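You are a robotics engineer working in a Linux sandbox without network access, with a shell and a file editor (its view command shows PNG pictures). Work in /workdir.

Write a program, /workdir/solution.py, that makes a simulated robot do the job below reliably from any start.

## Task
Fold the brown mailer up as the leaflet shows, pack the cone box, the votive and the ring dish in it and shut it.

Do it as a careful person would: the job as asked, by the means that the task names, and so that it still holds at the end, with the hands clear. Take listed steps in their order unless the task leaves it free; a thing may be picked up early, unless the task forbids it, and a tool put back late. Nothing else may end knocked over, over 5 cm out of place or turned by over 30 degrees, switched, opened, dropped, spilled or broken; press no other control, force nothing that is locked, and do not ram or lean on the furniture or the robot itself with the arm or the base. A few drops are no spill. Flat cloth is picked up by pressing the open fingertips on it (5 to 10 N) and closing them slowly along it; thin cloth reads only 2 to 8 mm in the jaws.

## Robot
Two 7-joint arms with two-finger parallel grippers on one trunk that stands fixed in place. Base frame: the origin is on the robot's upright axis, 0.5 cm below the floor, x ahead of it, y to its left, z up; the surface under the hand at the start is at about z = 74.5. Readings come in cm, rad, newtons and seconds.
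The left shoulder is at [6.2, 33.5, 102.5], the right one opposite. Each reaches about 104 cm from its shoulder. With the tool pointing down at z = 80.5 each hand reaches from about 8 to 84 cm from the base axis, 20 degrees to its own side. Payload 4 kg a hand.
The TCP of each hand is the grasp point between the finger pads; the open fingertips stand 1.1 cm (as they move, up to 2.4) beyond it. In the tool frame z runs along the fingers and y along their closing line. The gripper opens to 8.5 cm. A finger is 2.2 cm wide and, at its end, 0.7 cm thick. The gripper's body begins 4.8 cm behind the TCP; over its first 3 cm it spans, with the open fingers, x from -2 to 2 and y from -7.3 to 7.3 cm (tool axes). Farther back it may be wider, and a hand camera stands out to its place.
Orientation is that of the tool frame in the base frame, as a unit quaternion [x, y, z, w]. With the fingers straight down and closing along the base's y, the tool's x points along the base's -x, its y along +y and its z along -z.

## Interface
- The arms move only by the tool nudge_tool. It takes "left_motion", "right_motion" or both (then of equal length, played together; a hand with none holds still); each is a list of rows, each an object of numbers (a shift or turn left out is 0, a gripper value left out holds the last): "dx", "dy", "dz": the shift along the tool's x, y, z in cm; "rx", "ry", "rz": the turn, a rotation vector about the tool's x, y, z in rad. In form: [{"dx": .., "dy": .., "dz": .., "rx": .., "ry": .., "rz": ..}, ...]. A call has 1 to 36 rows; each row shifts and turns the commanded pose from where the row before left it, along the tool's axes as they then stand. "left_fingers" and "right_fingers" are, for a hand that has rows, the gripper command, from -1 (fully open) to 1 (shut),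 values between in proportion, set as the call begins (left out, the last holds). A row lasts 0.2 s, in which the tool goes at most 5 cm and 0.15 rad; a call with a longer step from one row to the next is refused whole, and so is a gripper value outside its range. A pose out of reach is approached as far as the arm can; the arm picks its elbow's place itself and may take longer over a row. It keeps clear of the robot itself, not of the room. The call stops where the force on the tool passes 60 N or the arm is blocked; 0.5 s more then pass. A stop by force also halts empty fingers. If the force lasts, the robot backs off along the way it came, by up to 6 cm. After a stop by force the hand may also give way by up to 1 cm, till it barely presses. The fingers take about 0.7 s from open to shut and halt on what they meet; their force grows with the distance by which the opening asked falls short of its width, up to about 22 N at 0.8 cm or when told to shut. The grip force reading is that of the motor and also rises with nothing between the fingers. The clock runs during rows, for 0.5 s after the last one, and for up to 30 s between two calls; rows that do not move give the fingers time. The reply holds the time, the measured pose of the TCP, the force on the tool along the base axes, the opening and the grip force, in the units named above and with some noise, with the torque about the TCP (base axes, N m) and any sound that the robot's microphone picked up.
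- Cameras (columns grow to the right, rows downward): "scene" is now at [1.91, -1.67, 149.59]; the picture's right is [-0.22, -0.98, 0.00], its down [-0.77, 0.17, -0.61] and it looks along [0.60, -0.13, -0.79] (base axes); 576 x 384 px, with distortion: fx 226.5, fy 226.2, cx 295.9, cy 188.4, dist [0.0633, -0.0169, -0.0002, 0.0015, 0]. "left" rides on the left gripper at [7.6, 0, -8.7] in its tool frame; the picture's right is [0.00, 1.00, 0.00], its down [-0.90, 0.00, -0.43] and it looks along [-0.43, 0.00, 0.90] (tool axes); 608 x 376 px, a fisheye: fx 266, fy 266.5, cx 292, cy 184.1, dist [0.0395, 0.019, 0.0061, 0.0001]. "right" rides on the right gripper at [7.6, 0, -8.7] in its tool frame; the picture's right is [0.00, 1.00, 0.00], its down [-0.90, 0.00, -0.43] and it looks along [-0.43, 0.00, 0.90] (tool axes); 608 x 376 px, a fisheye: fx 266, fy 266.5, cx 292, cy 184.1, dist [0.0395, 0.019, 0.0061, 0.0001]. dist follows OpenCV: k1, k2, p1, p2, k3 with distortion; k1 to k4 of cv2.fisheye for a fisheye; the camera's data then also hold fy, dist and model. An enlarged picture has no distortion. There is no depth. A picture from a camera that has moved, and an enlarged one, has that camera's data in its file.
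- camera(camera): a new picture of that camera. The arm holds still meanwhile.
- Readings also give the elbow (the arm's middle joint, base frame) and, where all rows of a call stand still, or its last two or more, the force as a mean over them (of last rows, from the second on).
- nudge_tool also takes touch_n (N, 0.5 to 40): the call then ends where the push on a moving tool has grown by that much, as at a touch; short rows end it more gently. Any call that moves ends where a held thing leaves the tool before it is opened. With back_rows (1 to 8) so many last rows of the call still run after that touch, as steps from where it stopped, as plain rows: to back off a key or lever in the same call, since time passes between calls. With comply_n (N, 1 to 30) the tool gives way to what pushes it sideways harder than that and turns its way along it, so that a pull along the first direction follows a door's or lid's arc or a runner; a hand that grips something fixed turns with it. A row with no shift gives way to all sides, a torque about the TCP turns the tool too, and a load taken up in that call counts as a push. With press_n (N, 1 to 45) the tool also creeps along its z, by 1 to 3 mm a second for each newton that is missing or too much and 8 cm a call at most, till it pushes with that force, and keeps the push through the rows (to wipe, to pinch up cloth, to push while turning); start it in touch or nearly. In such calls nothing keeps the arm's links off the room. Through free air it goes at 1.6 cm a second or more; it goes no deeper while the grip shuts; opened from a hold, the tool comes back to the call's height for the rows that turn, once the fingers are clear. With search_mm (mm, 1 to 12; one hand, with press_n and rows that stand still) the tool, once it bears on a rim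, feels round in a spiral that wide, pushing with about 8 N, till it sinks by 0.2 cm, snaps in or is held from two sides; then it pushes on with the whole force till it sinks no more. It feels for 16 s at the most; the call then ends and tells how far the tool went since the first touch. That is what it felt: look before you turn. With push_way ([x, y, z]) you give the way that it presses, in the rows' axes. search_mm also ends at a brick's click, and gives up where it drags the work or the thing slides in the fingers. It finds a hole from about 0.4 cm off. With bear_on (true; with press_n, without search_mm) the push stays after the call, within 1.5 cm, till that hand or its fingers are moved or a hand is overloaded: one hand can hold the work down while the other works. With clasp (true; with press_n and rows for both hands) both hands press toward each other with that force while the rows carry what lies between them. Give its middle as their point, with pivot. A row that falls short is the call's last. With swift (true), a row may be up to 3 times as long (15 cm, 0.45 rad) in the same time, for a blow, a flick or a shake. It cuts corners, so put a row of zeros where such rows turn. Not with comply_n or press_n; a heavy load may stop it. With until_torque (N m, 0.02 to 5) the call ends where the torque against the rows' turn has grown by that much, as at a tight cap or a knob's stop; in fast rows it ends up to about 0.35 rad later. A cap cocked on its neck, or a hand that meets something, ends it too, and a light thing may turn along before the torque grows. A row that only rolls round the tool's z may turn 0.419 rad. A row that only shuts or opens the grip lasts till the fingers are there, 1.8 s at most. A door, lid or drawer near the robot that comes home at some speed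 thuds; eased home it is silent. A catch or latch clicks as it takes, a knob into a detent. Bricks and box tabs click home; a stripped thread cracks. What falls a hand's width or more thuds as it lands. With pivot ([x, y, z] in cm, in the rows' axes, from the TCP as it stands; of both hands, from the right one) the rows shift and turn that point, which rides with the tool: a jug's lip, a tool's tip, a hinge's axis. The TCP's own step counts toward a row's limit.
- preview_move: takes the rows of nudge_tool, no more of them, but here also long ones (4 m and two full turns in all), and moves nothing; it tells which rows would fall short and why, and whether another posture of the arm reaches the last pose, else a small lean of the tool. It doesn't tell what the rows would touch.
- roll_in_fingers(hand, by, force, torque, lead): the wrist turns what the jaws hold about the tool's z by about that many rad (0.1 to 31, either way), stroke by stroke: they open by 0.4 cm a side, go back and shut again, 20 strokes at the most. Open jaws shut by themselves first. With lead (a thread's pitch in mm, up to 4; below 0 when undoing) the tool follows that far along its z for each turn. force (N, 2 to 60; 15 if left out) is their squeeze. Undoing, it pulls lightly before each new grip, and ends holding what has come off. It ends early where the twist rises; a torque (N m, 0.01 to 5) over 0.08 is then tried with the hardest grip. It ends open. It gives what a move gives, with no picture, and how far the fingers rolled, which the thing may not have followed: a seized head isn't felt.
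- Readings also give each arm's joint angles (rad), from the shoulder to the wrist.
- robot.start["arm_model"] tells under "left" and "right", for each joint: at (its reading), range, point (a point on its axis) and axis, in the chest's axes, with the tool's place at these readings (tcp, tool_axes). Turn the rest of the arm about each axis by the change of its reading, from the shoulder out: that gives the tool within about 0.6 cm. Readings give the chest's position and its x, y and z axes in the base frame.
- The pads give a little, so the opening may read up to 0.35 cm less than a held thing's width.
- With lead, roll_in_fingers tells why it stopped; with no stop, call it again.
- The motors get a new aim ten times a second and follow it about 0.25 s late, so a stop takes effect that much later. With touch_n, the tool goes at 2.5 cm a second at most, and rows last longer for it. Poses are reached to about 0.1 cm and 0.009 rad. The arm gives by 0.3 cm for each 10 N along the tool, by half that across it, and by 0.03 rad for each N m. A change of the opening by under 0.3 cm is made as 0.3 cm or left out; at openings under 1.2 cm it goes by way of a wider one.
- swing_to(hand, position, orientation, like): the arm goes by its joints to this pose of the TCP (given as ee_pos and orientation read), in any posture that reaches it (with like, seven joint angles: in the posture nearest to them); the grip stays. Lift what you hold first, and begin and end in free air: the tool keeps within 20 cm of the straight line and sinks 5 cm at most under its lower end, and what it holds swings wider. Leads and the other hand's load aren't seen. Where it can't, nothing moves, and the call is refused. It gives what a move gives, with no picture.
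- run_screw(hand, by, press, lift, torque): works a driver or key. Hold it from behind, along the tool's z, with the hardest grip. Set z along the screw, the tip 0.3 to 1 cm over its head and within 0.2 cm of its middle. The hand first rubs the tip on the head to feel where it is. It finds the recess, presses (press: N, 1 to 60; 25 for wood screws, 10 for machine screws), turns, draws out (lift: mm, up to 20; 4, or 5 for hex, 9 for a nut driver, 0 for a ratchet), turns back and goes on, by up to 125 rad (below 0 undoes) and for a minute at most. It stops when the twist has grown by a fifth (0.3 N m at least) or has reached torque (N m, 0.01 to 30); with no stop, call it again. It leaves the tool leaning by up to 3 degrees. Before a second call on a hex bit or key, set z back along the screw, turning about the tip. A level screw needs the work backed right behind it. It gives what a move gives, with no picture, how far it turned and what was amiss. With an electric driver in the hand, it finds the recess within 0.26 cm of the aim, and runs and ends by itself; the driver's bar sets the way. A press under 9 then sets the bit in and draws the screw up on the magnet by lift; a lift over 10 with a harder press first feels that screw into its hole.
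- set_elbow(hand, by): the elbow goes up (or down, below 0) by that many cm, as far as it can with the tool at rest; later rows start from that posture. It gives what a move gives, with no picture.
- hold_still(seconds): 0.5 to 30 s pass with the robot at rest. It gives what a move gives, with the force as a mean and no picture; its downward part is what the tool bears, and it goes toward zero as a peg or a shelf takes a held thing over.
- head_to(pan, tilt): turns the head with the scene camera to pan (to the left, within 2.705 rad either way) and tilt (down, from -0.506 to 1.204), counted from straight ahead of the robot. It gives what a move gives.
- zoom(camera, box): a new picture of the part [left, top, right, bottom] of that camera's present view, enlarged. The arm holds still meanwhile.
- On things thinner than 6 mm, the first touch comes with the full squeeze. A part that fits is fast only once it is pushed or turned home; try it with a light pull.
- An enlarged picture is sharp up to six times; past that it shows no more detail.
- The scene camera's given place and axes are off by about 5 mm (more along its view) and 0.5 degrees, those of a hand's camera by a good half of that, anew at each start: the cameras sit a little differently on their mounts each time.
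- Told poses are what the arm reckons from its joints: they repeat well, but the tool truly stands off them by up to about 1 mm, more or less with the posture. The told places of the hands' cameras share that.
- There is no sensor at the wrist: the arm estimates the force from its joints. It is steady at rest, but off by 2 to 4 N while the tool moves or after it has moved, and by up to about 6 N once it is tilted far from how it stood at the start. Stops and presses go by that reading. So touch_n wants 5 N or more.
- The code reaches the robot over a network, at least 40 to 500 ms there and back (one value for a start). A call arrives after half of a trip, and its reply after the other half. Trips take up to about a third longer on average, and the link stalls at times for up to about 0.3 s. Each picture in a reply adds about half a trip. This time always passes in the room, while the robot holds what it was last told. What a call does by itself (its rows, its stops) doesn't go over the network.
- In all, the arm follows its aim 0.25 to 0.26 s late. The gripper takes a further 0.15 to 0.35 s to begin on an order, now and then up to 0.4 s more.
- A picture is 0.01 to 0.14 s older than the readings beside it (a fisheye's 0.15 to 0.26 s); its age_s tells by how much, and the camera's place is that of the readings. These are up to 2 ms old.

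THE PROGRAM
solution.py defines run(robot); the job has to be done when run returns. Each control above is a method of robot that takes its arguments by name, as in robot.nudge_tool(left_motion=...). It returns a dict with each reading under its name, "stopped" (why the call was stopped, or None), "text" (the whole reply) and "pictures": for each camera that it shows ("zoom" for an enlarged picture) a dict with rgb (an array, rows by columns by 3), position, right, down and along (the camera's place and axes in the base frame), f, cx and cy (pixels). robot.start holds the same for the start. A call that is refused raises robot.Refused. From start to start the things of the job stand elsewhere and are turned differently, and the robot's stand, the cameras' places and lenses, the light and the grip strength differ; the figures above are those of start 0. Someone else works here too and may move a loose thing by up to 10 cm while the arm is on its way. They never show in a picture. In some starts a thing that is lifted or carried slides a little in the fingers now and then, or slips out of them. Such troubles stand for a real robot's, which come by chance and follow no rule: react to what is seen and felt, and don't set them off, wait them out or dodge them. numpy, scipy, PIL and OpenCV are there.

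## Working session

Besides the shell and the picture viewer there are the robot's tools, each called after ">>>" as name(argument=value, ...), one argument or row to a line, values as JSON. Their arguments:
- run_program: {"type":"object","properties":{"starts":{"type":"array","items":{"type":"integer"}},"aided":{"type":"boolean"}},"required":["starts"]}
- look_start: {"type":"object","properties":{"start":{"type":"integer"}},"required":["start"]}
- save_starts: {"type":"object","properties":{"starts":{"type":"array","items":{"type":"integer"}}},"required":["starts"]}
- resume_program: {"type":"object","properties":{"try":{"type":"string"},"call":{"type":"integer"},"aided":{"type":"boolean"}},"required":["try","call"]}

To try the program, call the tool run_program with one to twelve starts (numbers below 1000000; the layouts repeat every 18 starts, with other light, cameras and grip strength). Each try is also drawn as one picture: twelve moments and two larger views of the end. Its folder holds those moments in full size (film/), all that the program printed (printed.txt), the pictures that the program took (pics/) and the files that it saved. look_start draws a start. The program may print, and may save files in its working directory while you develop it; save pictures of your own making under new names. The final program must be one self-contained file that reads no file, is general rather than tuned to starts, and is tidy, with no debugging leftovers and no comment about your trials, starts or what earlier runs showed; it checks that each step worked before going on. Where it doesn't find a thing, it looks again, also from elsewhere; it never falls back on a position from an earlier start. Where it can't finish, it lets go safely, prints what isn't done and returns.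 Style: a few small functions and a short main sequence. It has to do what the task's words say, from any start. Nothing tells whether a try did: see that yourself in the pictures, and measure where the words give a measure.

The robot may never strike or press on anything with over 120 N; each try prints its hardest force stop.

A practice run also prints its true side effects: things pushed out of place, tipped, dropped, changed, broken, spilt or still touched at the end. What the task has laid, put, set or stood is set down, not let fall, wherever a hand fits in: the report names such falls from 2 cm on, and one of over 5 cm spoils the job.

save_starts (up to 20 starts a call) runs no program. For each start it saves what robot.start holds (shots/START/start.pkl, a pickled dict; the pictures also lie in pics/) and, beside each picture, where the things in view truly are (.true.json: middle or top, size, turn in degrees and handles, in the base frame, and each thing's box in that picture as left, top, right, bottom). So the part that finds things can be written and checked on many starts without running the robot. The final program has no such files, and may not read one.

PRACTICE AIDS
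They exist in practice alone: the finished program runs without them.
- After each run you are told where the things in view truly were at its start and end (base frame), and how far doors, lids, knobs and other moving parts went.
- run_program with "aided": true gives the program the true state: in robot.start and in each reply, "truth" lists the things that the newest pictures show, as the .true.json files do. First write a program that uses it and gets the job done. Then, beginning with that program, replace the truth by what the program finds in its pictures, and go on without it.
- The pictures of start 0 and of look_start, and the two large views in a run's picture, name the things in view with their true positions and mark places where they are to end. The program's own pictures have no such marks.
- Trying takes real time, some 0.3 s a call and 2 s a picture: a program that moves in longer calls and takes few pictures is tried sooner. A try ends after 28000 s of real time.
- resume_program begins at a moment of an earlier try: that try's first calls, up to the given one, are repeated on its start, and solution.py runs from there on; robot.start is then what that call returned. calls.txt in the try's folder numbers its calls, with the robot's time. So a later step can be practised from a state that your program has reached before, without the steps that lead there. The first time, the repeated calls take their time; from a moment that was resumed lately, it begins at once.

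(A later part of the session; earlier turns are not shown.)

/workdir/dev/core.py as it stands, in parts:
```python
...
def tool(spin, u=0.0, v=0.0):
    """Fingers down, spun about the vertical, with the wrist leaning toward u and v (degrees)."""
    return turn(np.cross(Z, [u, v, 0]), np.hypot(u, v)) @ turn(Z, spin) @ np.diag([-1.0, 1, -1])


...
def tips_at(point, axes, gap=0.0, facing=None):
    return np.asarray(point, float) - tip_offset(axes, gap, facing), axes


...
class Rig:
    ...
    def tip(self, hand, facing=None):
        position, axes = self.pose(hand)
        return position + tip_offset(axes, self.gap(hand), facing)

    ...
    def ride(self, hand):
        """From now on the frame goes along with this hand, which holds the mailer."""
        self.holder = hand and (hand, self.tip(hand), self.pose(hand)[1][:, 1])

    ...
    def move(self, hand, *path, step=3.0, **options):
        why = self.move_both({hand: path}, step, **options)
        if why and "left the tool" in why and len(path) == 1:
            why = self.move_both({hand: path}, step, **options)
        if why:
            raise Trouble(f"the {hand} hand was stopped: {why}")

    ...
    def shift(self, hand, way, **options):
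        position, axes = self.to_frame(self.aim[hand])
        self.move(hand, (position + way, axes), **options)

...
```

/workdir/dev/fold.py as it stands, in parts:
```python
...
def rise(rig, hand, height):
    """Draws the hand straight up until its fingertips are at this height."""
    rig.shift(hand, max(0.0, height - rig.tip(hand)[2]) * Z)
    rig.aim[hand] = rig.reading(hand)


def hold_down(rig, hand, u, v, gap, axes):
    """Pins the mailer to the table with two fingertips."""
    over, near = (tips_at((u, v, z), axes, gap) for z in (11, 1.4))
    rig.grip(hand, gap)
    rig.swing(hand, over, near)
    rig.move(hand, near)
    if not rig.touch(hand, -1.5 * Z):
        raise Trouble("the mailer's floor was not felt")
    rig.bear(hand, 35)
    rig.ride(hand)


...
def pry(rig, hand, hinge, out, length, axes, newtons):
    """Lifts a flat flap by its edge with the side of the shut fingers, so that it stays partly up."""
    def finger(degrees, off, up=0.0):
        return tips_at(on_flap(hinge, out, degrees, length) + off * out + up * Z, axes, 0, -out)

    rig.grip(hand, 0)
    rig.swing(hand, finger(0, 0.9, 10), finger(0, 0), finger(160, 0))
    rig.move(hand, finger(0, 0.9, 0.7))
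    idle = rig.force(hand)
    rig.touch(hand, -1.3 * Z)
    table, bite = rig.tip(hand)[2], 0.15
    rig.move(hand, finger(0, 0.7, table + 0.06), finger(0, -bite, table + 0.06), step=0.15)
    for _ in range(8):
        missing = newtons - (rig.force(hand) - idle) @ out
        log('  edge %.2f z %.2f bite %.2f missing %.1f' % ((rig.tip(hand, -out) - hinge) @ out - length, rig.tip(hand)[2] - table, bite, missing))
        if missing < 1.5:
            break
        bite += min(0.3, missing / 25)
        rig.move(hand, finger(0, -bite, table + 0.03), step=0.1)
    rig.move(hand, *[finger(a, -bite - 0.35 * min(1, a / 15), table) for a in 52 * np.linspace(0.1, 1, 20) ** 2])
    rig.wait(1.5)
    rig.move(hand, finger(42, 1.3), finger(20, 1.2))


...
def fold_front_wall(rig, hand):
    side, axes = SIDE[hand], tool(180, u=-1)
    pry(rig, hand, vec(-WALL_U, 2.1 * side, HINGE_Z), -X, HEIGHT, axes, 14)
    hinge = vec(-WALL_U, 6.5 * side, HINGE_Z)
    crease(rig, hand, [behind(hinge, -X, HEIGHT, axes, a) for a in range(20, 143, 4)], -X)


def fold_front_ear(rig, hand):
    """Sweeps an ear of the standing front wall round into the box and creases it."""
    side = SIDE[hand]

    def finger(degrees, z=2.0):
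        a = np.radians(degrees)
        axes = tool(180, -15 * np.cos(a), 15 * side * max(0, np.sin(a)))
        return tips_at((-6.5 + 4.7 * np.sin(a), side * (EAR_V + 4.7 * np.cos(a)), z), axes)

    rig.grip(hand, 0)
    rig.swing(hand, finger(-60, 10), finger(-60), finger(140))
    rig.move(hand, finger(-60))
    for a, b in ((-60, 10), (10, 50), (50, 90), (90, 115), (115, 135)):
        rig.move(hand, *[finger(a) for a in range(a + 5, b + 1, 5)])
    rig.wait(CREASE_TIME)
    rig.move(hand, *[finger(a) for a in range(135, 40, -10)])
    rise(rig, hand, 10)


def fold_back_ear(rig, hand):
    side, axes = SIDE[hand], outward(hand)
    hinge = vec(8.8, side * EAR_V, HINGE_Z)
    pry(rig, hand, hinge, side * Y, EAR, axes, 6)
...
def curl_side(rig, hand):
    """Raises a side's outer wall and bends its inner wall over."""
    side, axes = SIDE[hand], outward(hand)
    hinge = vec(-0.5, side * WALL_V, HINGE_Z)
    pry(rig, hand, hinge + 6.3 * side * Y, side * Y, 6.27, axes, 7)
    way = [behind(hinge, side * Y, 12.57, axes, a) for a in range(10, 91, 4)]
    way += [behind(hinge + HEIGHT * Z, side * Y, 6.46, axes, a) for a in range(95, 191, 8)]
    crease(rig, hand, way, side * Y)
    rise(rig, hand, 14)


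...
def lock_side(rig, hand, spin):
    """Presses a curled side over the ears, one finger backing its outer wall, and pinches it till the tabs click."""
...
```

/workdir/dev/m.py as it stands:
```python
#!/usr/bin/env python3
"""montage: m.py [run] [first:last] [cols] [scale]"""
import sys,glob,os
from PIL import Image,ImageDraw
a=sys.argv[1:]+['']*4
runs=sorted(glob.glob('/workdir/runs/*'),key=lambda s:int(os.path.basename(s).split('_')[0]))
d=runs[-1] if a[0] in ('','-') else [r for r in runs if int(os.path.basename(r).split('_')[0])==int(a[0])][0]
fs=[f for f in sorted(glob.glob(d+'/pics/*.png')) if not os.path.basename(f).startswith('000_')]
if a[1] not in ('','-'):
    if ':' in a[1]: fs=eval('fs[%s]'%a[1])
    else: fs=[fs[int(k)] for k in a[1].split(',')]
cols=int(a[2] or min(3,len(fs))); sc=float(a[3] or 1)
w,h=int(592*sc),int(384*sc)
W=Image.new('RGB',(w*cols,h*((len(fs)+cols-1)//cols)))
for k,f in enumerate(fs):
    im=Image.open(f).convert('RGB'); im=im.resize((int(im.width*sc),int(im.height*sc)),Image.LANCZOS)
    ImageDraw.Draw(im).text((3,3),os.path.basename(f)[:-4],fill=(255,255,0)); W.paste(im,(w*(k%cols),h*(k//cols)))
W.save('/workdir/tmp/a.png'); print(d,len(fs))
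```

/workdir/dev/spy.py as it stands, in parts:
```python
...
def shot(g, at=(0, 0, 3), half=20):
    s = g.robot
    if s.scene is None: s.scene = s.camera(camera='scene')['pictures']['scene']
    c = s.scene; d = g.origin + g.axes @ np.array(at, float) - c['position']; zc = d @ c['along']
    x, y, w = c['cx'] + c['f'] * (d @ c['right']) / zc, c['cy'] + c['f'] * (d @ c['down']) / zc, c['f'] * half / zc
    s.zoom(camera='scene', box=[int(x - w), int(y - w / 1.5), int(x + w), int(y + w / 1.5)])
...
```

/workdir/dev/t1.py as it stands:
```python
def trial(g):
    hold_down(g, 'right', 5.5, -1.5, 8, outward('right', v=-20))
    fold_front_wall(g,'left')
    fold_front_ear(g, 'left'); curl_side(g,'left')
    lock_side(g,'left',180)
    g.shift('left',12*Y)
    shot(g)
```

```bash
cd /workdir && dev/l 28| sed -n 9,26p | cut -c1-120; dev/l 27 | sed -n 9,24p | cut -c1-120
```

```text
8 pry  l[-14.2,2.0,0.7]w0.00 F[1,1,-1]
9 pry T l[-14.3,2.0,0.0]w0.00 F[1,1,-1]
10 pry  l[-13.4,2.1,0.1]w0.00 F[-3,-0,-1]
  edge 0.06 z 0.05 bite 0.15 missing 10.4
11 pry  l[-13.4,2.1,0.1]w0.00 F[-7,2,2]
  edge 0.06 z 0.04 bite 0.45 missing 6.6
12 pry  l[-13.4,2.1,0.1]w0.00 F[-11,3,3]
  edge 0.05 z 0.04 bite 0.71 missing 2.4
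13 pry  l[-13.3,2.0,0.1]w0.00 F[-11,3,2]
  edge 0.01 z 0.03 bite 0.81 missing 2.7
14 pry  l[-13.2,2.1,0.1]w0.00 F[-11,2,2] M=0.2,0.0,0.2y0t0
  edge -0.05 z 0.05 bite 0.92 missing 2.3
15 pry  l[-13.3,2.0,0.1]w0.00 F[-13,3,3] M=0.0,0.0,0.2y0t0
  edge -0.06 z 0.05 bite 1.01 missing 0.7
16 pry  l[-9.7,2.0,4.9]w0.00 F[0,1,-1] M=0.5,0.0,0.2y0t0
17 pry W l[-10.1,1.9,4.9]w0.00 F[0,1,-1] r[5.6,-1.5,0.5]w8.72 F[-3,1,35] M=0.0,0.0,0.2y0t0
18 pry  l[-14.2,2.1,2.1]w0.00 F[-0,2,0] M=0.0,0.0,0.2y1t0
19 crease  l[-3.6,6.5,3.4]w0.00 F[-1,-0,0] M=0.0,0.0,0.2y0t0
8 pry  l[-14.3,2.1,0.7]w0.00 F[-0,1,-0]
9 pry T l[-14.3,2.1,0.0]w0.00 F[0,1,-0]
10 pry  l[-13.5,2.1,0.1]w0.00 F[-4,0,-2]
  edge 0.10 z 0.02 bite 0.15 missing 10.7
11 pry  l[-13.5,2.1,0.1]w0.00 F[-6,1,-0]
  edge 0.09 z 0.02 bite 0.45 missing 8.7
12 pry  l[-13.5,2.1,0.1]w0.00 F[-10,2,1]
  edge 0.09 z 0.03 bite 0.75 missing 4.5
13 pry  l[-13.3,2.1,0.0]w0.00 F[-12,2,1]
  edge 0.01 z -0.01 bite 0.93 missing 2.6
14 pry  l[-13.2,2.1,0.0]w0.00 F[-12,3,2] M=0.2,0.0,0.2y0t0
  edge -0.07 z -0.01 bite 1.03 missing 2.7
15 pry  l[-13.2,2.1,0.0]w0.00 F[-13,3,2]
  edge -0.10 z -0.03 bite 1.14 missing 1.1
16 pry  l[-10.2,2.1,5.2]w0.00 F[-10,6,5] fw=58 M=0.5,0.0,0.2y0t0
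17 pry W l[-10.4,2.0,5.2]w0.00 F[-9,6,6] r[5.6,-1.4,0.4]w8.67 F[-3,0,36] M=0.2,0.0,0.2y1t0
```

```bash
cd /workdir && dev/l 27 | grep -E '^2[1-4] ' | cut -c1-100; cat > dev/t2.py <<'E'
def trial(g):
    g.ride('right')
    fold_front_ear(g, 'left'); curl_side(g,'left')
    lock_side(g,'left',180)
    g.shift('left',12*Y)
    shot(g)
E
dev/b t2 22
```

```text
21 crease  l[-11.1,6.5,4.3]w0.00 F[0,1,-1] fw=75
22 rise  l[-11.1,6.4,10.0]w0.00 F[-0,1,-2]
23 fold_front_ear G l[-11.1,6.4,9.9]w0.00 F[-0,1,-1]
24 fold_front_ear S l[-10.4,11.6,10.0]w0.00 F[-0,1,-0]
```

>>> resume_program(
  try="027_start0",
  call=22,
  aided=true,
)

```text
start 0: the program ran to its end; ended at 158 s after 39 calls; force stops 0; side effects: mailer is still touched; mailer back is still touched; mailer left side is still touched; mailer left inner is still touched; picture: runs/029_start0/film.png
truly, at the start (base frame, cm): brown mailer middle [46.7, -16.1, 74.7], turned -86.0 degrees; cone box middle [60.7, -36.4, 75.5], turned -120.0 degrees; brown mailer inside top [47.1, -16.1, 74.8], turned -86.0 degrees; votive middle [53.0, 10.9, 75.6], turned -176.0 degrees; ring dish middle [70.8, -34.3, 75.4], turned 152.0 degrees; drain pin middle [47.6, 18.8, 77.3], turned -89.0 degrees; drain pin middle [42.8, 18.7, 77.3], turned -89.0 degrees; brown mailer left inner wall middle [45.2, 3.2, 74.7], turned to 0.0 degrees (shut 90.0, open 0.0); drain pin middle [52.4, 18.9, 77.3], turned -89.0 degrees; brown mailer left wall top middle [45.5, -0.1, 74.7], turned to 0.0 degrees (shut 90.0, open 0.0); pin block middle [47.6, 18.8, 75.6], turned -89.0 degrees; brown mailer left outer wall middle [45.7, -3.5, 74.7], turned to 0.0 degrees (shut 90.0, open 0.0); brown mailer left back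 ear middle [54.8, -3.5, 74.7], turned to 0.0 degrees (shut 90.0, open 0.0); brown mailer left front ear middle [36.7, -4.8, 74.7], turned to -0.0 degrees (shut 90.0, open 0.0); brown mailer right inner wall middle [48.1, -35.4, 74.7], turned to 0.0 degrees (shut 90.0, open 0.0); planter core middle [45.4, 26.2, 76.7], turned 91.0 degrees
truly, at the end (base frame, cm): brown mailer middle [47.4, -16.1, 74.7], turned -86.0 degrees; cone box middle [60.7, -36.4, 75.5], turned -120.0 degrees; brown mailer inside top [47.8, -16.1, 74.8], turned -86.0 degrees; votive middle [53.0, 10.9, 75.6], turned -176.0 degrees; ring dish middle [70.8, -34.3, 75.4], turned 152.0 degrees; brown mailer left wall top middle [46.8, -6.6, 81.1], turned to 10.3 degrees (shut 90.0, open 0.0); brown mailer left inner wall middle [46.9, -9.3, 80.0], turned to 108.0 degrees (shut 90.0, open 0.0); brown mailer back wall middle [56.6, -15.5, 74.7], turned to -0.0 degrees (shut 90.0, open 0.0); brown mailer left outer wall middle [46.8, -6.5, 77.7], turned to 89.9 degrees (shut 90.0, open 0.0); brown mailer left front ear middle [42.2, -7.1, 78.3], turned to 89.5 degrees (shut 90.0, open 0.0); brown mailer right back ear middle [57.2, -27.4, 74.7], turned to 0.1 degrees (shut 90.0, open 0.0); brown mailer front wall middle [40.2, -16.6, 77.5], turned to 69.9 degrees (shut 90.0, open 0.0); brown mailer right outer wall middle [48.2, -28.7, 74.7], turned to 0.0 degrees (shut 90.0, open 0.0); brown mailer left back ear middle [55.6, -3.5, 74.7], turned to 0.2 degrees (shut 90.0, open 0.0); brown mailer lid middle [65.6, -14.9, 74.7], turned to 0.1 degrees (shut 90.0, open 0.0); brown mailer right wall top middle [48.5, -32.1, 74.7], turned to -0.0 degrees (shut 90.0, open 0.0)
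truly, parts that move: brown mailer left inner wall turns from 90 (shut) to 0 (open) degrees: 0 at the start, 0 to 108 on the way, 108 at the end; brown mailer left wall top turns from 90 (shut) to 0 (open) degrees: 0 at the start, -0.4 to 13.2 on the way, 10.3 at the end; brown mailer left outer wall turns from 90 (shut) to 0 (open) degrees: 0 at the start, 0 to 95.6 on the way, 89.9 at the end; brown mailer left back ear turns from 90 (shut) to 0 (open) degrees: 0 at the start, 0 to 0.2 on the way, 0.2 at the end; brown mailer left front ear turns from 90 (shut) to 0 (open) degrees: -0 at the start, -0 to 148.4 on the way, 89.5 at the end; brown mailer right inner wall turns from 90 (shut) to 0 (open) degrees: 0 at the start, 0 to 0 on the way, 0 at the end; brown mailer back wall turns from 90 (shut) to 0 (open) degrees: -0 at the start, -0 to -0 on the way, -0 at the end; brown mailer right back ear turns from 90 (shut) to 0 (open) degrees: 0 at the start, 0 to 0.1 on the way, 0.1 at the end
```

```bash
cd /workdir && dev/k | grep -v '^  edge'; dev/m.py
```

```text
23 fold_front_ear G l[-11.2,6.6,9.9]w0.00 F[-0,1,-1] fw=75 M=0.0,0.0,0.2y0t0
26 fold_front_ear  l[-5.7,13.9,2.0]w0.00 F[-1,2,-0] fw=78 lfe=27
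27 fold_front_ear  l[-2.9,12.3,1.9]w0.00 F[0,3,0] fw=80 lfe=66
28 fold_front_ear  l[-1.8,9.2,1.8]w0.00 F[-0,2,-1] fw=75 lfe=105
29 fold_front_ear  l[-2.2,7.3,1.8]w0.00 F[-1,3,-1] fw=72 lfe=129
30 fold_front_ear  l[-3.1,5.9,1.9]w0.00 F[1,1,-2] fw=69 lfe=148
32 fold_front_ear  l[-3.1,12.6,1.9]w0.00 F[1,1,-1] lfe=86
41 pry  l[-0.5,20.6,5.2]w0.00 F[-4,7,5] liw=47 lwt=11
42 pry W l[-0.5,20.6,5.2]w0.00 F[-4,7,5] r[5.4,-1.4,0.4]w8.67 F[-3,-0,36] liw=48 lwt=10
43 pry  l[-0.5,24.1,2.1]w0.00 F[-1,-1,-0] liw=22 lwt=0
44 crease  l[-0.5,5.4,6.2]w0.00 F[-2,1,6] lfe=100 liw=91 low=94 lwt=13
45 crease W l[-0.5,5.4,6.2]w0.00 F[-2,1,5] r[5.4,-1.4,0.4]w8.67 F[-3,-0,36] liw=92
46 crease  l[-0.4,18.8,9.1]w0.00 F[-0,0,-1] lfe=86 liw=46 low=41 lwt=0
52 lock_side  l[-0.5,14.9,9.3]w5.81 F[0,2,-0] liw=56 low=62 lwt=1
53 lock_side  l[-0.5,10.9,9.3]w5.81 F[0,2,0] liw=61 low=80 lwt=3
54 lock_side  l[-0.5,9.0,8.4]w5.81 F[0,3,-1] lfe=90 liw=68 low=90 lwt=4
55 lock_side  l[-0.6,8.0,6.6]w5.81 F[0,2,1] lfe=105 liw=83 low=96 lwt=7
56 lock_side  l[-0.6,7.1,4.5]w6.48 F[1,-7,9] fw=68 lfe=89 liw=105 low=89 lwt=5
57 lock_side G l[-0.6,7.1,4.4]w5.89 F[1,-7,10] lfe=90 liw=108 low=90
58 lock_side  l[-0.6,7.1,4.3]w5.89 F[-0,-18,19] liw=106 lwt=9
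59 lock_side G l[-0.6,7.1,4.2]w5.91 F[-0,-18,18] fw=69 lwt=10
60 lock_side  l[-0.6,7.5,4.9]w4.59 F[-2,5,11] lfe=91 lwt=9
   ! stopped in row 2 (left hand): the held thing left the tool; the commanded pose is now the measured one
61 lock_side  l[-0.6,7.9,5.0]w3.67 F[-1,2,3] fw=70 lfe=90 liw=108 lwt=11
   ! stopped in row 10 (left hand): the arm was blocked; the commanded pose is now the measured one
    lock_side(g,'left',180)
    rig.move(hand, finger(7.5, 2.4), step=0.4)
<run_path>.Trouble: the left hand was stopped: stopped in row 10 (left hand): the arm was blocked; the commanded pose is now the measured oneTraceback (most recent call last):
  File "/workdir/dev/m.py", line 14, in <module>
    W=Image.new('RGB',(w*cols,h*((len(fs)+cols-1)//cols)))
                                 ~~~~~~~~~~~~~~~~^^~~~~
ZeroDivisionError: integer division or modulo by zero
```

```bash
cd /workdir
grep -E 'fw=' runs/015*/log.txt | cut -c1-130 | tail -22
```

```text
[6] top140 hold 5 l[0.4  6.   3.97] F[-1.2 -0.7  4.4] M[0.71 0.05 0.2 ] y-89 t0 fw=134
[8]       back 78.9 M[0.71 0.05 0.2 ] y-89 t0 fw=79
[9] top140 hold 10 l[0.35 6.02 3.91] F[-2.1 -1.4  3.2] M[0.71 0.05 0.2 ] y-89 t0 fw=134
[11]       back 79.8 M[0.71 0.05 0.2 ] y-89 t0 fw=80
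[12] top140 hold 20 l[0.4  5.98 3.93] F[-1.9 -1.5  4.3] M[0.71 0.05 0.2 ] y-89 t0 fw=134
[14]       back 80.2 M[0.71 0.05 0.2 ] y-89 t0 fw=80 lfe=-1 rfe=-1
[15] top140 hold 40 l[0.43 6.   3.9 ] F[-2.6 -0.7  4.4] M[0.71 0.05 0.2 ] y-89 t0 fw=135 lfe=-1 rfe=-1
[18]       back 80.2 M[0.71 0.15 0.2 ] y-89 t0 fw=80 lfe=-1 rfe=-1
[19] top140 hold 80 l[0.45 6.04 3.91] F[-3.2  0.3  4.6] M[0.71 0.15 0.2 ] y-89 t0 fw=135 lfe=-2 rfe=-2
[23]       back 80.5 M[0.71 0.15 0.2 ] y-89 t0 fw=80 lfe=-1 rfe=-1
[25] top160 hold 0 l[1.07 5.73 2.94] F[-3.9 -0.  10.1] M[ 2.   -0.04  0.2 ] y-90 t0 fw=140 lfe=-6 rfe=-6
[26]       back 81.5 M[ 2.6  -0.08  0.2 ] y-92 t0 fw=82 lfe=-1 rfe=-1
[27] top168 hold 0 l[1.24 5.84 2.32] F[-7.2  2.  15.7] M[ 2.6  -0.08  0.2 ] y-92 t0 fw=138 lfe=-3 rfe=-3
[28]       back 81.6 M[2.61 0.02 0.2 ] y-92 t0 fw=82 lfe=-1 rfe=-1
[29] top172 hold 0 l[1.04 5.82 2.1 ] F[-9.9  1.3 17.3] M[2.61 0.02 0.2 ] y-92 t0 fw=139 lfe=-4 rfe=-4
[30]       back 82.0 M[ 2.6  -0.08  0.2 ] y-92 t0 fw=82 lfe=-1 rfe=-1
[31] top172 hold 10 l[1.06 5.74 2.15] F[-9.9  1.9 16.9] M[ 2.6  -0.08  0.2 ] y-92 t0 fw=139 lfe=-3 rfe=-3
[33]       back 85.7 M[ 2.6  -0.08  0.2 ] y-92 t0 fw=86 lfe=-5 rfe=-5
[34] top172 hold 30 l[1.12 5.81 2.1 ] F[-10.6   2.2  17. ] M[ 2.6  -0.08  0.2 ] y-92 t0 fw=141 lfe=-8 rfe=-8
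[36]       back 86.9 M[2.61 0.02 0.2 ] y-92 t0 fw=87 lfe=-9 rfe=-9
[36] 30s M[2.61 0.02 0.2 ] y-92 t0 fw=87 lfe=-9 rfe=-9
[36] 60s M[2.61 0.02 0.2 ] y-92 t0 fw=87 lfe=-9 rfe=-9
```

```bash
cd /workdir
python3 - <<'E'
s=open('/workdir/dev/fold.py').read()
s=s.replace('''    for _ in range(8):
        missing''','''    length = (rig.tip(hand, -out) - hinge) @ out
    rig.move(hand, finger(0, 0.15, table + 0.06), finger(0, 0.1, table - 0.12), finger(0, -bite, table - 0.08), step=0.1)
    for _ in range(8):
        missing''').replace('table + 0.03), step=0.1','table - 0.05), step=0.1').replace('min(0.3, missing / 25)','min(0.5, missing / 20)')
s=s.replace('HEIGHT, axes, 14','HEIGHT, axes, 18').replace('6.27, axes, 7','6.27, axes, 10').replace('tool(180, u=-1)','tool(180)')
s=s.replace('''range(135, 40, -10)])
    rise(rig, hand, 10)
''','''range(135, 40, -10)])
    rise(rig, hand, 10)
    axes = tool(180)
    rig.move(hand, *[tips_at((u, 6 * side, z), axes, 0, X) for u, z in ((-9.5, 10), (-9.5, 5), (-6.3, 5))])
    rig.shift(hand, -2.5 * X, step=0.15)
    rise(rig, hand, 10)
''')
open('/workdir/dev/fold.py','w').write(s)
E
sed -i "s/5.5, -1.5, 8/7.5, -1.5, 8/" dev/t1.py; sed -i 's/rig.bear(hand, 35)/rig.bear(hand, 40)/' dev/fold.py; dev/b t1
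```

```text
(no output)
```

>>> run_program(
  starts=[0,18],
  aided=true,
)

```text
start 0: the program ran to its end; ended at 184 s after 74 calls; force stops 0; side effects: mailer is still touched; mailer back is still touched; picture: runs/030_start0/film.png
truly, at the start (base frame, cm): brown mailer middle [46.7, -16.1, 74.7], turned -86.0 degrees; cone box middle [60.7, -36.4, 75.5], turned -120.0 degrees; brown mailer inside top [47.1, -16.1, 74.8], turned -86.0 degrees; votive middle [53.0, 10.9, 75.6], turned -176.0 degrees; ring dish middle [70.8, -34.3, 75.4], turned 152.0 degrees; drain pin middle [47.6, 18.8, 77.3], turned -89.0 degrees; drain pin middle [42.8, 18.7, 77.3], turned -89.0 degrees; brown mailer left inner wall middle [45.2, 3.2, 74.7], turned to 0.0 degrees (shut 90.0, open 0.0); drain pin middle [52.4, 18.9, 77.3], turned -89.0 degrees; brown mailer left wall top middle [45.5, -0.1, 74.7], turned to 0.0 degrees (shut 90.0, open 0.0); pin block middle [47.6, 18.8, 75.6], turned -89.0 degrees; brown mailer left outer wall middle [45.7, -3.5, 74.7], turned to 0.0 degrees (shut 90.0, open 0.0); brown mailer left back ear middle [54.8, -3.5, 74.7], turned to 0.0 degrees (shut 90.0, open 0.0); brown mailer left front ear middle [36.7, -4.8, 74.7], turned to -0.0 degrees (shut 90.0, open 0.0); brown mailer right inner wall middle [48.1, -35.4, 74.7], turned to 0.0 degrees (shut 90.0, open 0.0); planter core middle [45.4, 26.2, 76.7], turned 91.0 degrees
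truly, at the end (base frame, cm): brown mailer middle [47.7, -16.0, 74.7], turned -86.0 degrees; cone box middle [60.7, -36.4, 75.5], turned -120.0 degrees; brown mailer inside top [48.1, -16.0, 74.8], turned -86.0 degrees; votive middle [53.0, 10.9, 75.6], turned -176.0 degrees; ring dish middle [70.8, -34.3, 75.4], turned 152.0 degrees; brown mailer back wall middle [56.9, -15.4, 74.7], turned to -0.0 degrees (shut 90.0, open 0.0); brown mailer right back ear middle [57.5, -27.4, 74.7], turned to 0.1 degrees (shut 90.0, open 0.0); brown mailer lid middle [65.9, -14.9, 74.7], turned to 0.2 degrees (shut 90.0, open 0.0); brown mailer left wall top middle [46.9, -2.7, 79.9], turned to 30.0 degrees (shut 90.0, open 0.0); brown mailer right outer wall middle [48.5, -28.6, 74.7], turned to 0.0 degrees (shut 90.0, open 0.0); brown mailer left inner wall middle [47.0, -5.4, 81.4], turned to 73.4 degrees (shut 90.0, open 0.0); brown mailer left back ear middle [56.0, -3.5, 74.7], turned to 0.1 degrees (shut 90.0, open 0.0); brown mailer right lid wing middle [66.7, -25.6, 74.7], turned to 0.1 degrees (shut 90.0, open 0.0); brown mailer front wall middle [41.0, -16.4, 77.6], turned to 78.9 degrees (shut 90.0, open 0.0); brown mailer left outer wall middle [47.0, -4.6, 77.1], turned to 52.6 degrees (shut 90.0, open 0.0); brown mailer right wall top middle [48.7, -32.0, 74.7], turned to 0.0 degrees (shut 90.0, open 0.0)
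truly, parts that move: brown mailer left inner wall turns from 90 (shut) to 0 (open) degrees: 0 at the start, 0 to 127.4 on the way, 73.4 at the end; brown mailer left wall top turns from 90 (shut) to 0 (open) degrees: 0 at the start, 0 to 56.6 on the way, 30 at the end; brown mailer left outer wall turns from 90 (shut) to 0 (open) degrees: 0 at the start, 0 to 93.3 on the way, 52.6 at the end; brown mailer left back ear turns from 90 (shut) to 0 (open) degrees: 0 at the start, 0 to 0.1 on the way, 0.1 at the end; brown mailer left front ear turns from 90 (shut) to 0 (open) degrees: -0 at the start, -1.9 to 150.7 on the way, 86.8 at the end; brown mailer right inner wall turns from 90 (shut) to 0 (open) degrees: 0 at the start, 0 to 0 on the way, -0 at the end; brown mailer back wall turns from 90 (shut) to 0 (open) degrees: -0 at the start, -0 to -0 on the way, -0 at the end; brown mailer right back ear turns from 90 (shut) to 0 (open) degrees: 0 at the start, 0 to 0.1 on the way, 0.1 at the end

start 18: the program ran to its end; ended at 185 s after 75 calls; force stops 0; side effects: mailer is still touched; mailer back is still touched; picture: runs/030_start18/film.png
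truly, at the start (base frame, cm): brown mailer middle [46.7, -16.1, 75.0], turned -86.0 degrees; cone box middle [60.7, -36.4, 75.9], turned -120.0 degrees; brown mailer inside top [47.1, -16.1, 75.2], turned -86.0 degrees; votive middle [53.0, 10.9, 76.0], turned -176.0 degrees; ring dish middle [70.8, -34.3, 75.8], turned 152.0 degrees; brown mailer right inner wall middle [48.1, -35.4, 75.0], turned to 0.0 degrees (shut 90.0, open 0.0); brown mailer right wall top middle [47.9, -32.1, 75.0], turned to 0.0 degrees (shut 90.0, open 0.0); drain pin middle [52.3, 18.9, 77.7], turned -89.0 degrees; brown mailer right outer wall middle [47.6, -28.7, 75.0], turned to 0.0 degrees (shut 90.0, open 0.0); drain pin middle [47.5, 18.8, 77.7], turned -89.0 degrees; brown mailer left inner wall middle [45.2, 3.2, 75.0], turned to 0.0 degrees (shut 90.0, open 0.0); brown mailer left back ear middle [54.8, -3.5, 75.0], turned to 0.0 degrees (shut 90.0, open 0.0); brown mailer right back ear middle [56.6, -27.4, 75.0], turned to 0.0 degrees (shut 90.0, open 0.0); drain pin middle [42.8, 18.7, 77.7], turned -89.0 degrees; brown mailer left wall top middle [45.5, -0.1, 75.0], turned to 0.0 degrees (shut 90.0, open 0.0); brown mailer right front ear middle [38.5, -28.7, 75.0], turned to -0.0 degrees (shut 90.0, open 0.0)
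truly, at the end (base frame, cm): brown mailer middle [47.9, -15.9, 75.0], turned -87.0 degrees; cone box middle [60.7, -36.4, 75.9], turned -120.0 degrees; brown mailer inside top [48.3, -15.9, 75.2], turned -87.0 degrees; votive middle [57.5, 7.7, 76.0], turned -179.0 degrees; ring dish middle [70.8, -34.3, 75.8], turned 152.0 degrees; brown mailer back wall middle [57.1, -15.5, 75.0], turned to -0.0 degrees (shut 90.0, open 0.0); brown mailer right back ear middle [57.5, -27.4, 75.1], turned to 0.1 degrees (shut 90.0, open 0.0); brown mailer lid middle [66.1, -15.0, 75.1], turned to 0.2 degrees (shut 90.0, open 0.0); brown mailer left wall top middle [47.2, -2.6, 80.2], turned to 30.0 degrees (shut 90.0, open 0.0); brown mailer left inner wall middle [47.3, -5.3, 81.8], turned to 73.2 degrees (shut 90.0, open 0.0); brown mailer right outer wall middle [48.5, -28.6, 75.0], turned to 0.0 degrees (shut 90.0, open 0.0); brown mailer left back ear middle [56.3, -3.5, 75.1], turned to 0.1 degrees (shut 90.0, open 0.0); brown mailer right lid wing middle [66.8, -25.7, 75.1], turned to 0.1 degrees (shut 90.0, open 0.0); brown mailer front wall middle [41.1, -16.3, 78.0], turned to 79.1 degrees (shut 90.0, open 0.0); brown mailer left outer wall middle [47.3, -4.5, 77.5], turned to 52.6 degrees (shut 90.0, open 0.0); brown mailer right wall top middle [48.7, -31.9, 75.1], turned to 0.0 degrees (shut 90.0, open 0.0)
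truly, parts that move: brown mailer right inner wall turns from 90 (shut) to 0 (open) degrees: 0 at the start, 0 to 0 on the way, -0 at the end; brown mailer right wall top turns from 90 (shut) to 0 (open) degrees: 0 at the start, 0 to 0 on the way, 0 at the end; brown mailer right outer wall turns from 90 (shut) to 0 (open) degrees: 0 at the start, 0 to 0 on the way, 0 at the end; brown mailer left inner wall turns from 90 (shut) to 0 (open) degrees: 0 at the start, 0 to 128.3 on the way, 73.2 at the end; brown mailer left back ear turns from 90 (shut) to 0 (open) degrees: 0 at the start, 0 to 0.1 on the way, 0.1 at the end; brown mailer right back ear turns from 90 (shut) to 0 (open) degrees: 0 at the start, 0 to 0.1 on the way, 0.1 at the end; brown mailer left wall top turns from 90 (shut) to 0 (open) degrees: 0 at the start, -0.5 to 56.3 on the way, 30 at the end; brown mailer right front ear turns from 90 (shut) to 0 (open) degrees: -0 at the start, -0 to -0 on the way, 0 at the end
```

```bash
cd /workdir && dev/k 30| grep -v '^  edge' | sed 's/ r\[[^]]*\]w[0-9.]* F\[[^]]*\]//'; dev/k 31| grep -v '^  edge' | sed 's/ r\[[^]]*\]w[0-9.]* F\[[^]]*\]//'
```

```text
1 hold_down G M=0.0,0.0,0.0y0t0
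14 pry  l[-13.1,2.1,0.0]w0.00 F[-13,1,5] M=0.2,0.0,0.0y0t0
15 pry  l[-13.0,2.0,0.0]w0.00 F[-15,1,6] M=0.2,0.0,0.0y1t0
16 pry  l[-12.9,2.0,0.0]w0.00 F[-15,-1,4] M=0.5,0.0,0.0y0t0
17 pry  l[-13.0,2.0,0.0]w0.00 F[-17,-1,5] M=0.2,0.0,0.0y0t0
18 pry  l[-9.8,2.2,5.3]w0.00 F[-12,7,11] fw=60 M=0.5,0.0,0.0y0t0
19 pry W l[-10.0,2.1,5.4]w0.00 F[-11,6,11] fw=61
20 pry  l[-14.2,2.2,2.1]w0.00 F[-1,1,-0] fw=30
21 crease  l[-3.6,6.6,3.6]w0.00 F[-4,2,5] fw=135 lfe=-1
22 crease W l[-3.5,6.6,3.6]w0.00 F[-3,2,5] fw=136 lfe=-2
23 crease  l[-11.0,6.6,4.3]w0.00 F[1,-0,1] fw=79 lfe=-1
28 fold_front_ear  l[-5.7,13.8,2.1]w0.00 F[-2,0,0] fw=82 lfe=22
29 fold_front_ear  l[-2.8,12.2,2.0]w0.00 F[-3,2,-0] fw=84 lfe=64
30 fold_front_ear  l[-1.8,9.2,2.0]w0.00 F[-1,1,-1] fw=80 lfe=107
31 fold_front_ear  l[-2.2,7.2,2.0]w0.00 F[0,0,-1] fw=76 lfe=133
32 fold_front_ear  l[-3.2,5.8,1.9]w0.00 F[1,1,1] fw=72 lfe=153
34 fold_front_ear  l[-3.1,12.6,2.0]w0.00 F[-1,1,-1] lfe=89
36 fold_front_ear  l[-7.4,6.0,5.0]w0.00 F[-1,2,0] fw=86
37 fold_front_ear  l[-10.0,6.0,5.0]w0.00 F[-0,0,2] fw=79
46 pry  l[-0.5,20.2,5.1]w0.00 F[0,5,1] liw=47 low=2 lwt=14
47 pry W l[-0.4,20.2,5.1]w0.00 F[0,4,1] liw=48
48 pry  l[-0.5,24.2,2.2]w0.00 F[1,0,0] liw=23 low=0 lwt=1
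49 crease  l[-0.4,5.4,6.2]w0.00 F[0,1,3] lfe=107 liw=91 low=93 lwt=14
50 crease W l[-0.4,5.4,6.2]w0.00 F[0,1,3] liw=93 lwt=12
51 crease  l[-0.5,18.7,9.1]w0.00 F[1,1,0] lfe=89 liw=46 low=40 lwt=0
57 lock_side  l[-0.5,14.9,9.2]w5.80 F[-0,-0,2] liw=58 low=61 lwt=2
58 lock_side  l[-0.5,10.9,9.2]w5.80 F[-0,2,2] liw=61 low=81 lwt=3 M=0.2,0.0,0.0y0t0
59 lock_side  l[-0.5,8.9,8.2]w5.80 F[-2,1,1] lfe=90 liw=69 low=90 lwt=5
60 lock_side  l[-0.5,7.9,6.5]w5.84 F[-1,1,1] lfe=92 liw=88 low=91 lwt=8
61 lock_side  l[-0.5,7.9,3.4]w5.84 F[-1,-1,1] lfe=90 liw=119 low=90 lwt=10
62 lock_side G l[-0.6,7.9,3.2]w4.08 F[-1,-2,0] liw=127 lwt=9
63 lock_side  l[-0.5,8.1,2.6]w4.08 F[-1,-1,4] liw=128 lwt=14
64 lock_side G l[-0.4,8.4,2.4]w2.68 F[-2,5,8] fw=80 liw=125 lwt=30
65 lock_side  l[-0.5,8.7,2.5]w2.56 F[-1,-1,-0] fw=81 liw=123 lwt=35
   ! stopped in row 3 (left hand): the held thing left the tool; the commanded pose is now the measured one
66 lock_side  l[-0.5,8.8,2.5]w2.56 F[-2,-3,1] liw=124 lwt=36
67 lock_side G l[-0.5,8.9,2.4]w1.72 F[-2,-0,2] lwt=43
68 lock_side  l[-0.5,9.1,2.3]w1.48 F[-1,-1,0] fw=82 liw=122 lwt=50
   ! stopped in row 2 (left hand): the held thing left the tool; the commanded pose is now the measured one
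69 lock_side  l[-0.5,9.2,2.3]w1.52 F[-3,-4,-0] liw=123 lwt=51
70 lock_side G l[-0.5,9.3,2.3]w0.92 F[-1,-5,1] liw=124 lwt=56
71 lock_side W l[-0.5,9.3,2.3]w0.92 F[-1,-5,1] liw=123
72 lock_side G l[-0.5,9.2,2.4]w3.00 F[-1,-1,0] liw=116 lwt=47
73 rise  l[-0.5,9.5,12.1]w3.00 F[0,0,-1] fw=79 lfe=87 liw=73 low=53 lwt=30cat: /workdir/runs/030_start0: Is a directory
ls: cannot access '/workdir/runs/031_*': No such file or directory
cat: /log.txt: No such file or directory
```

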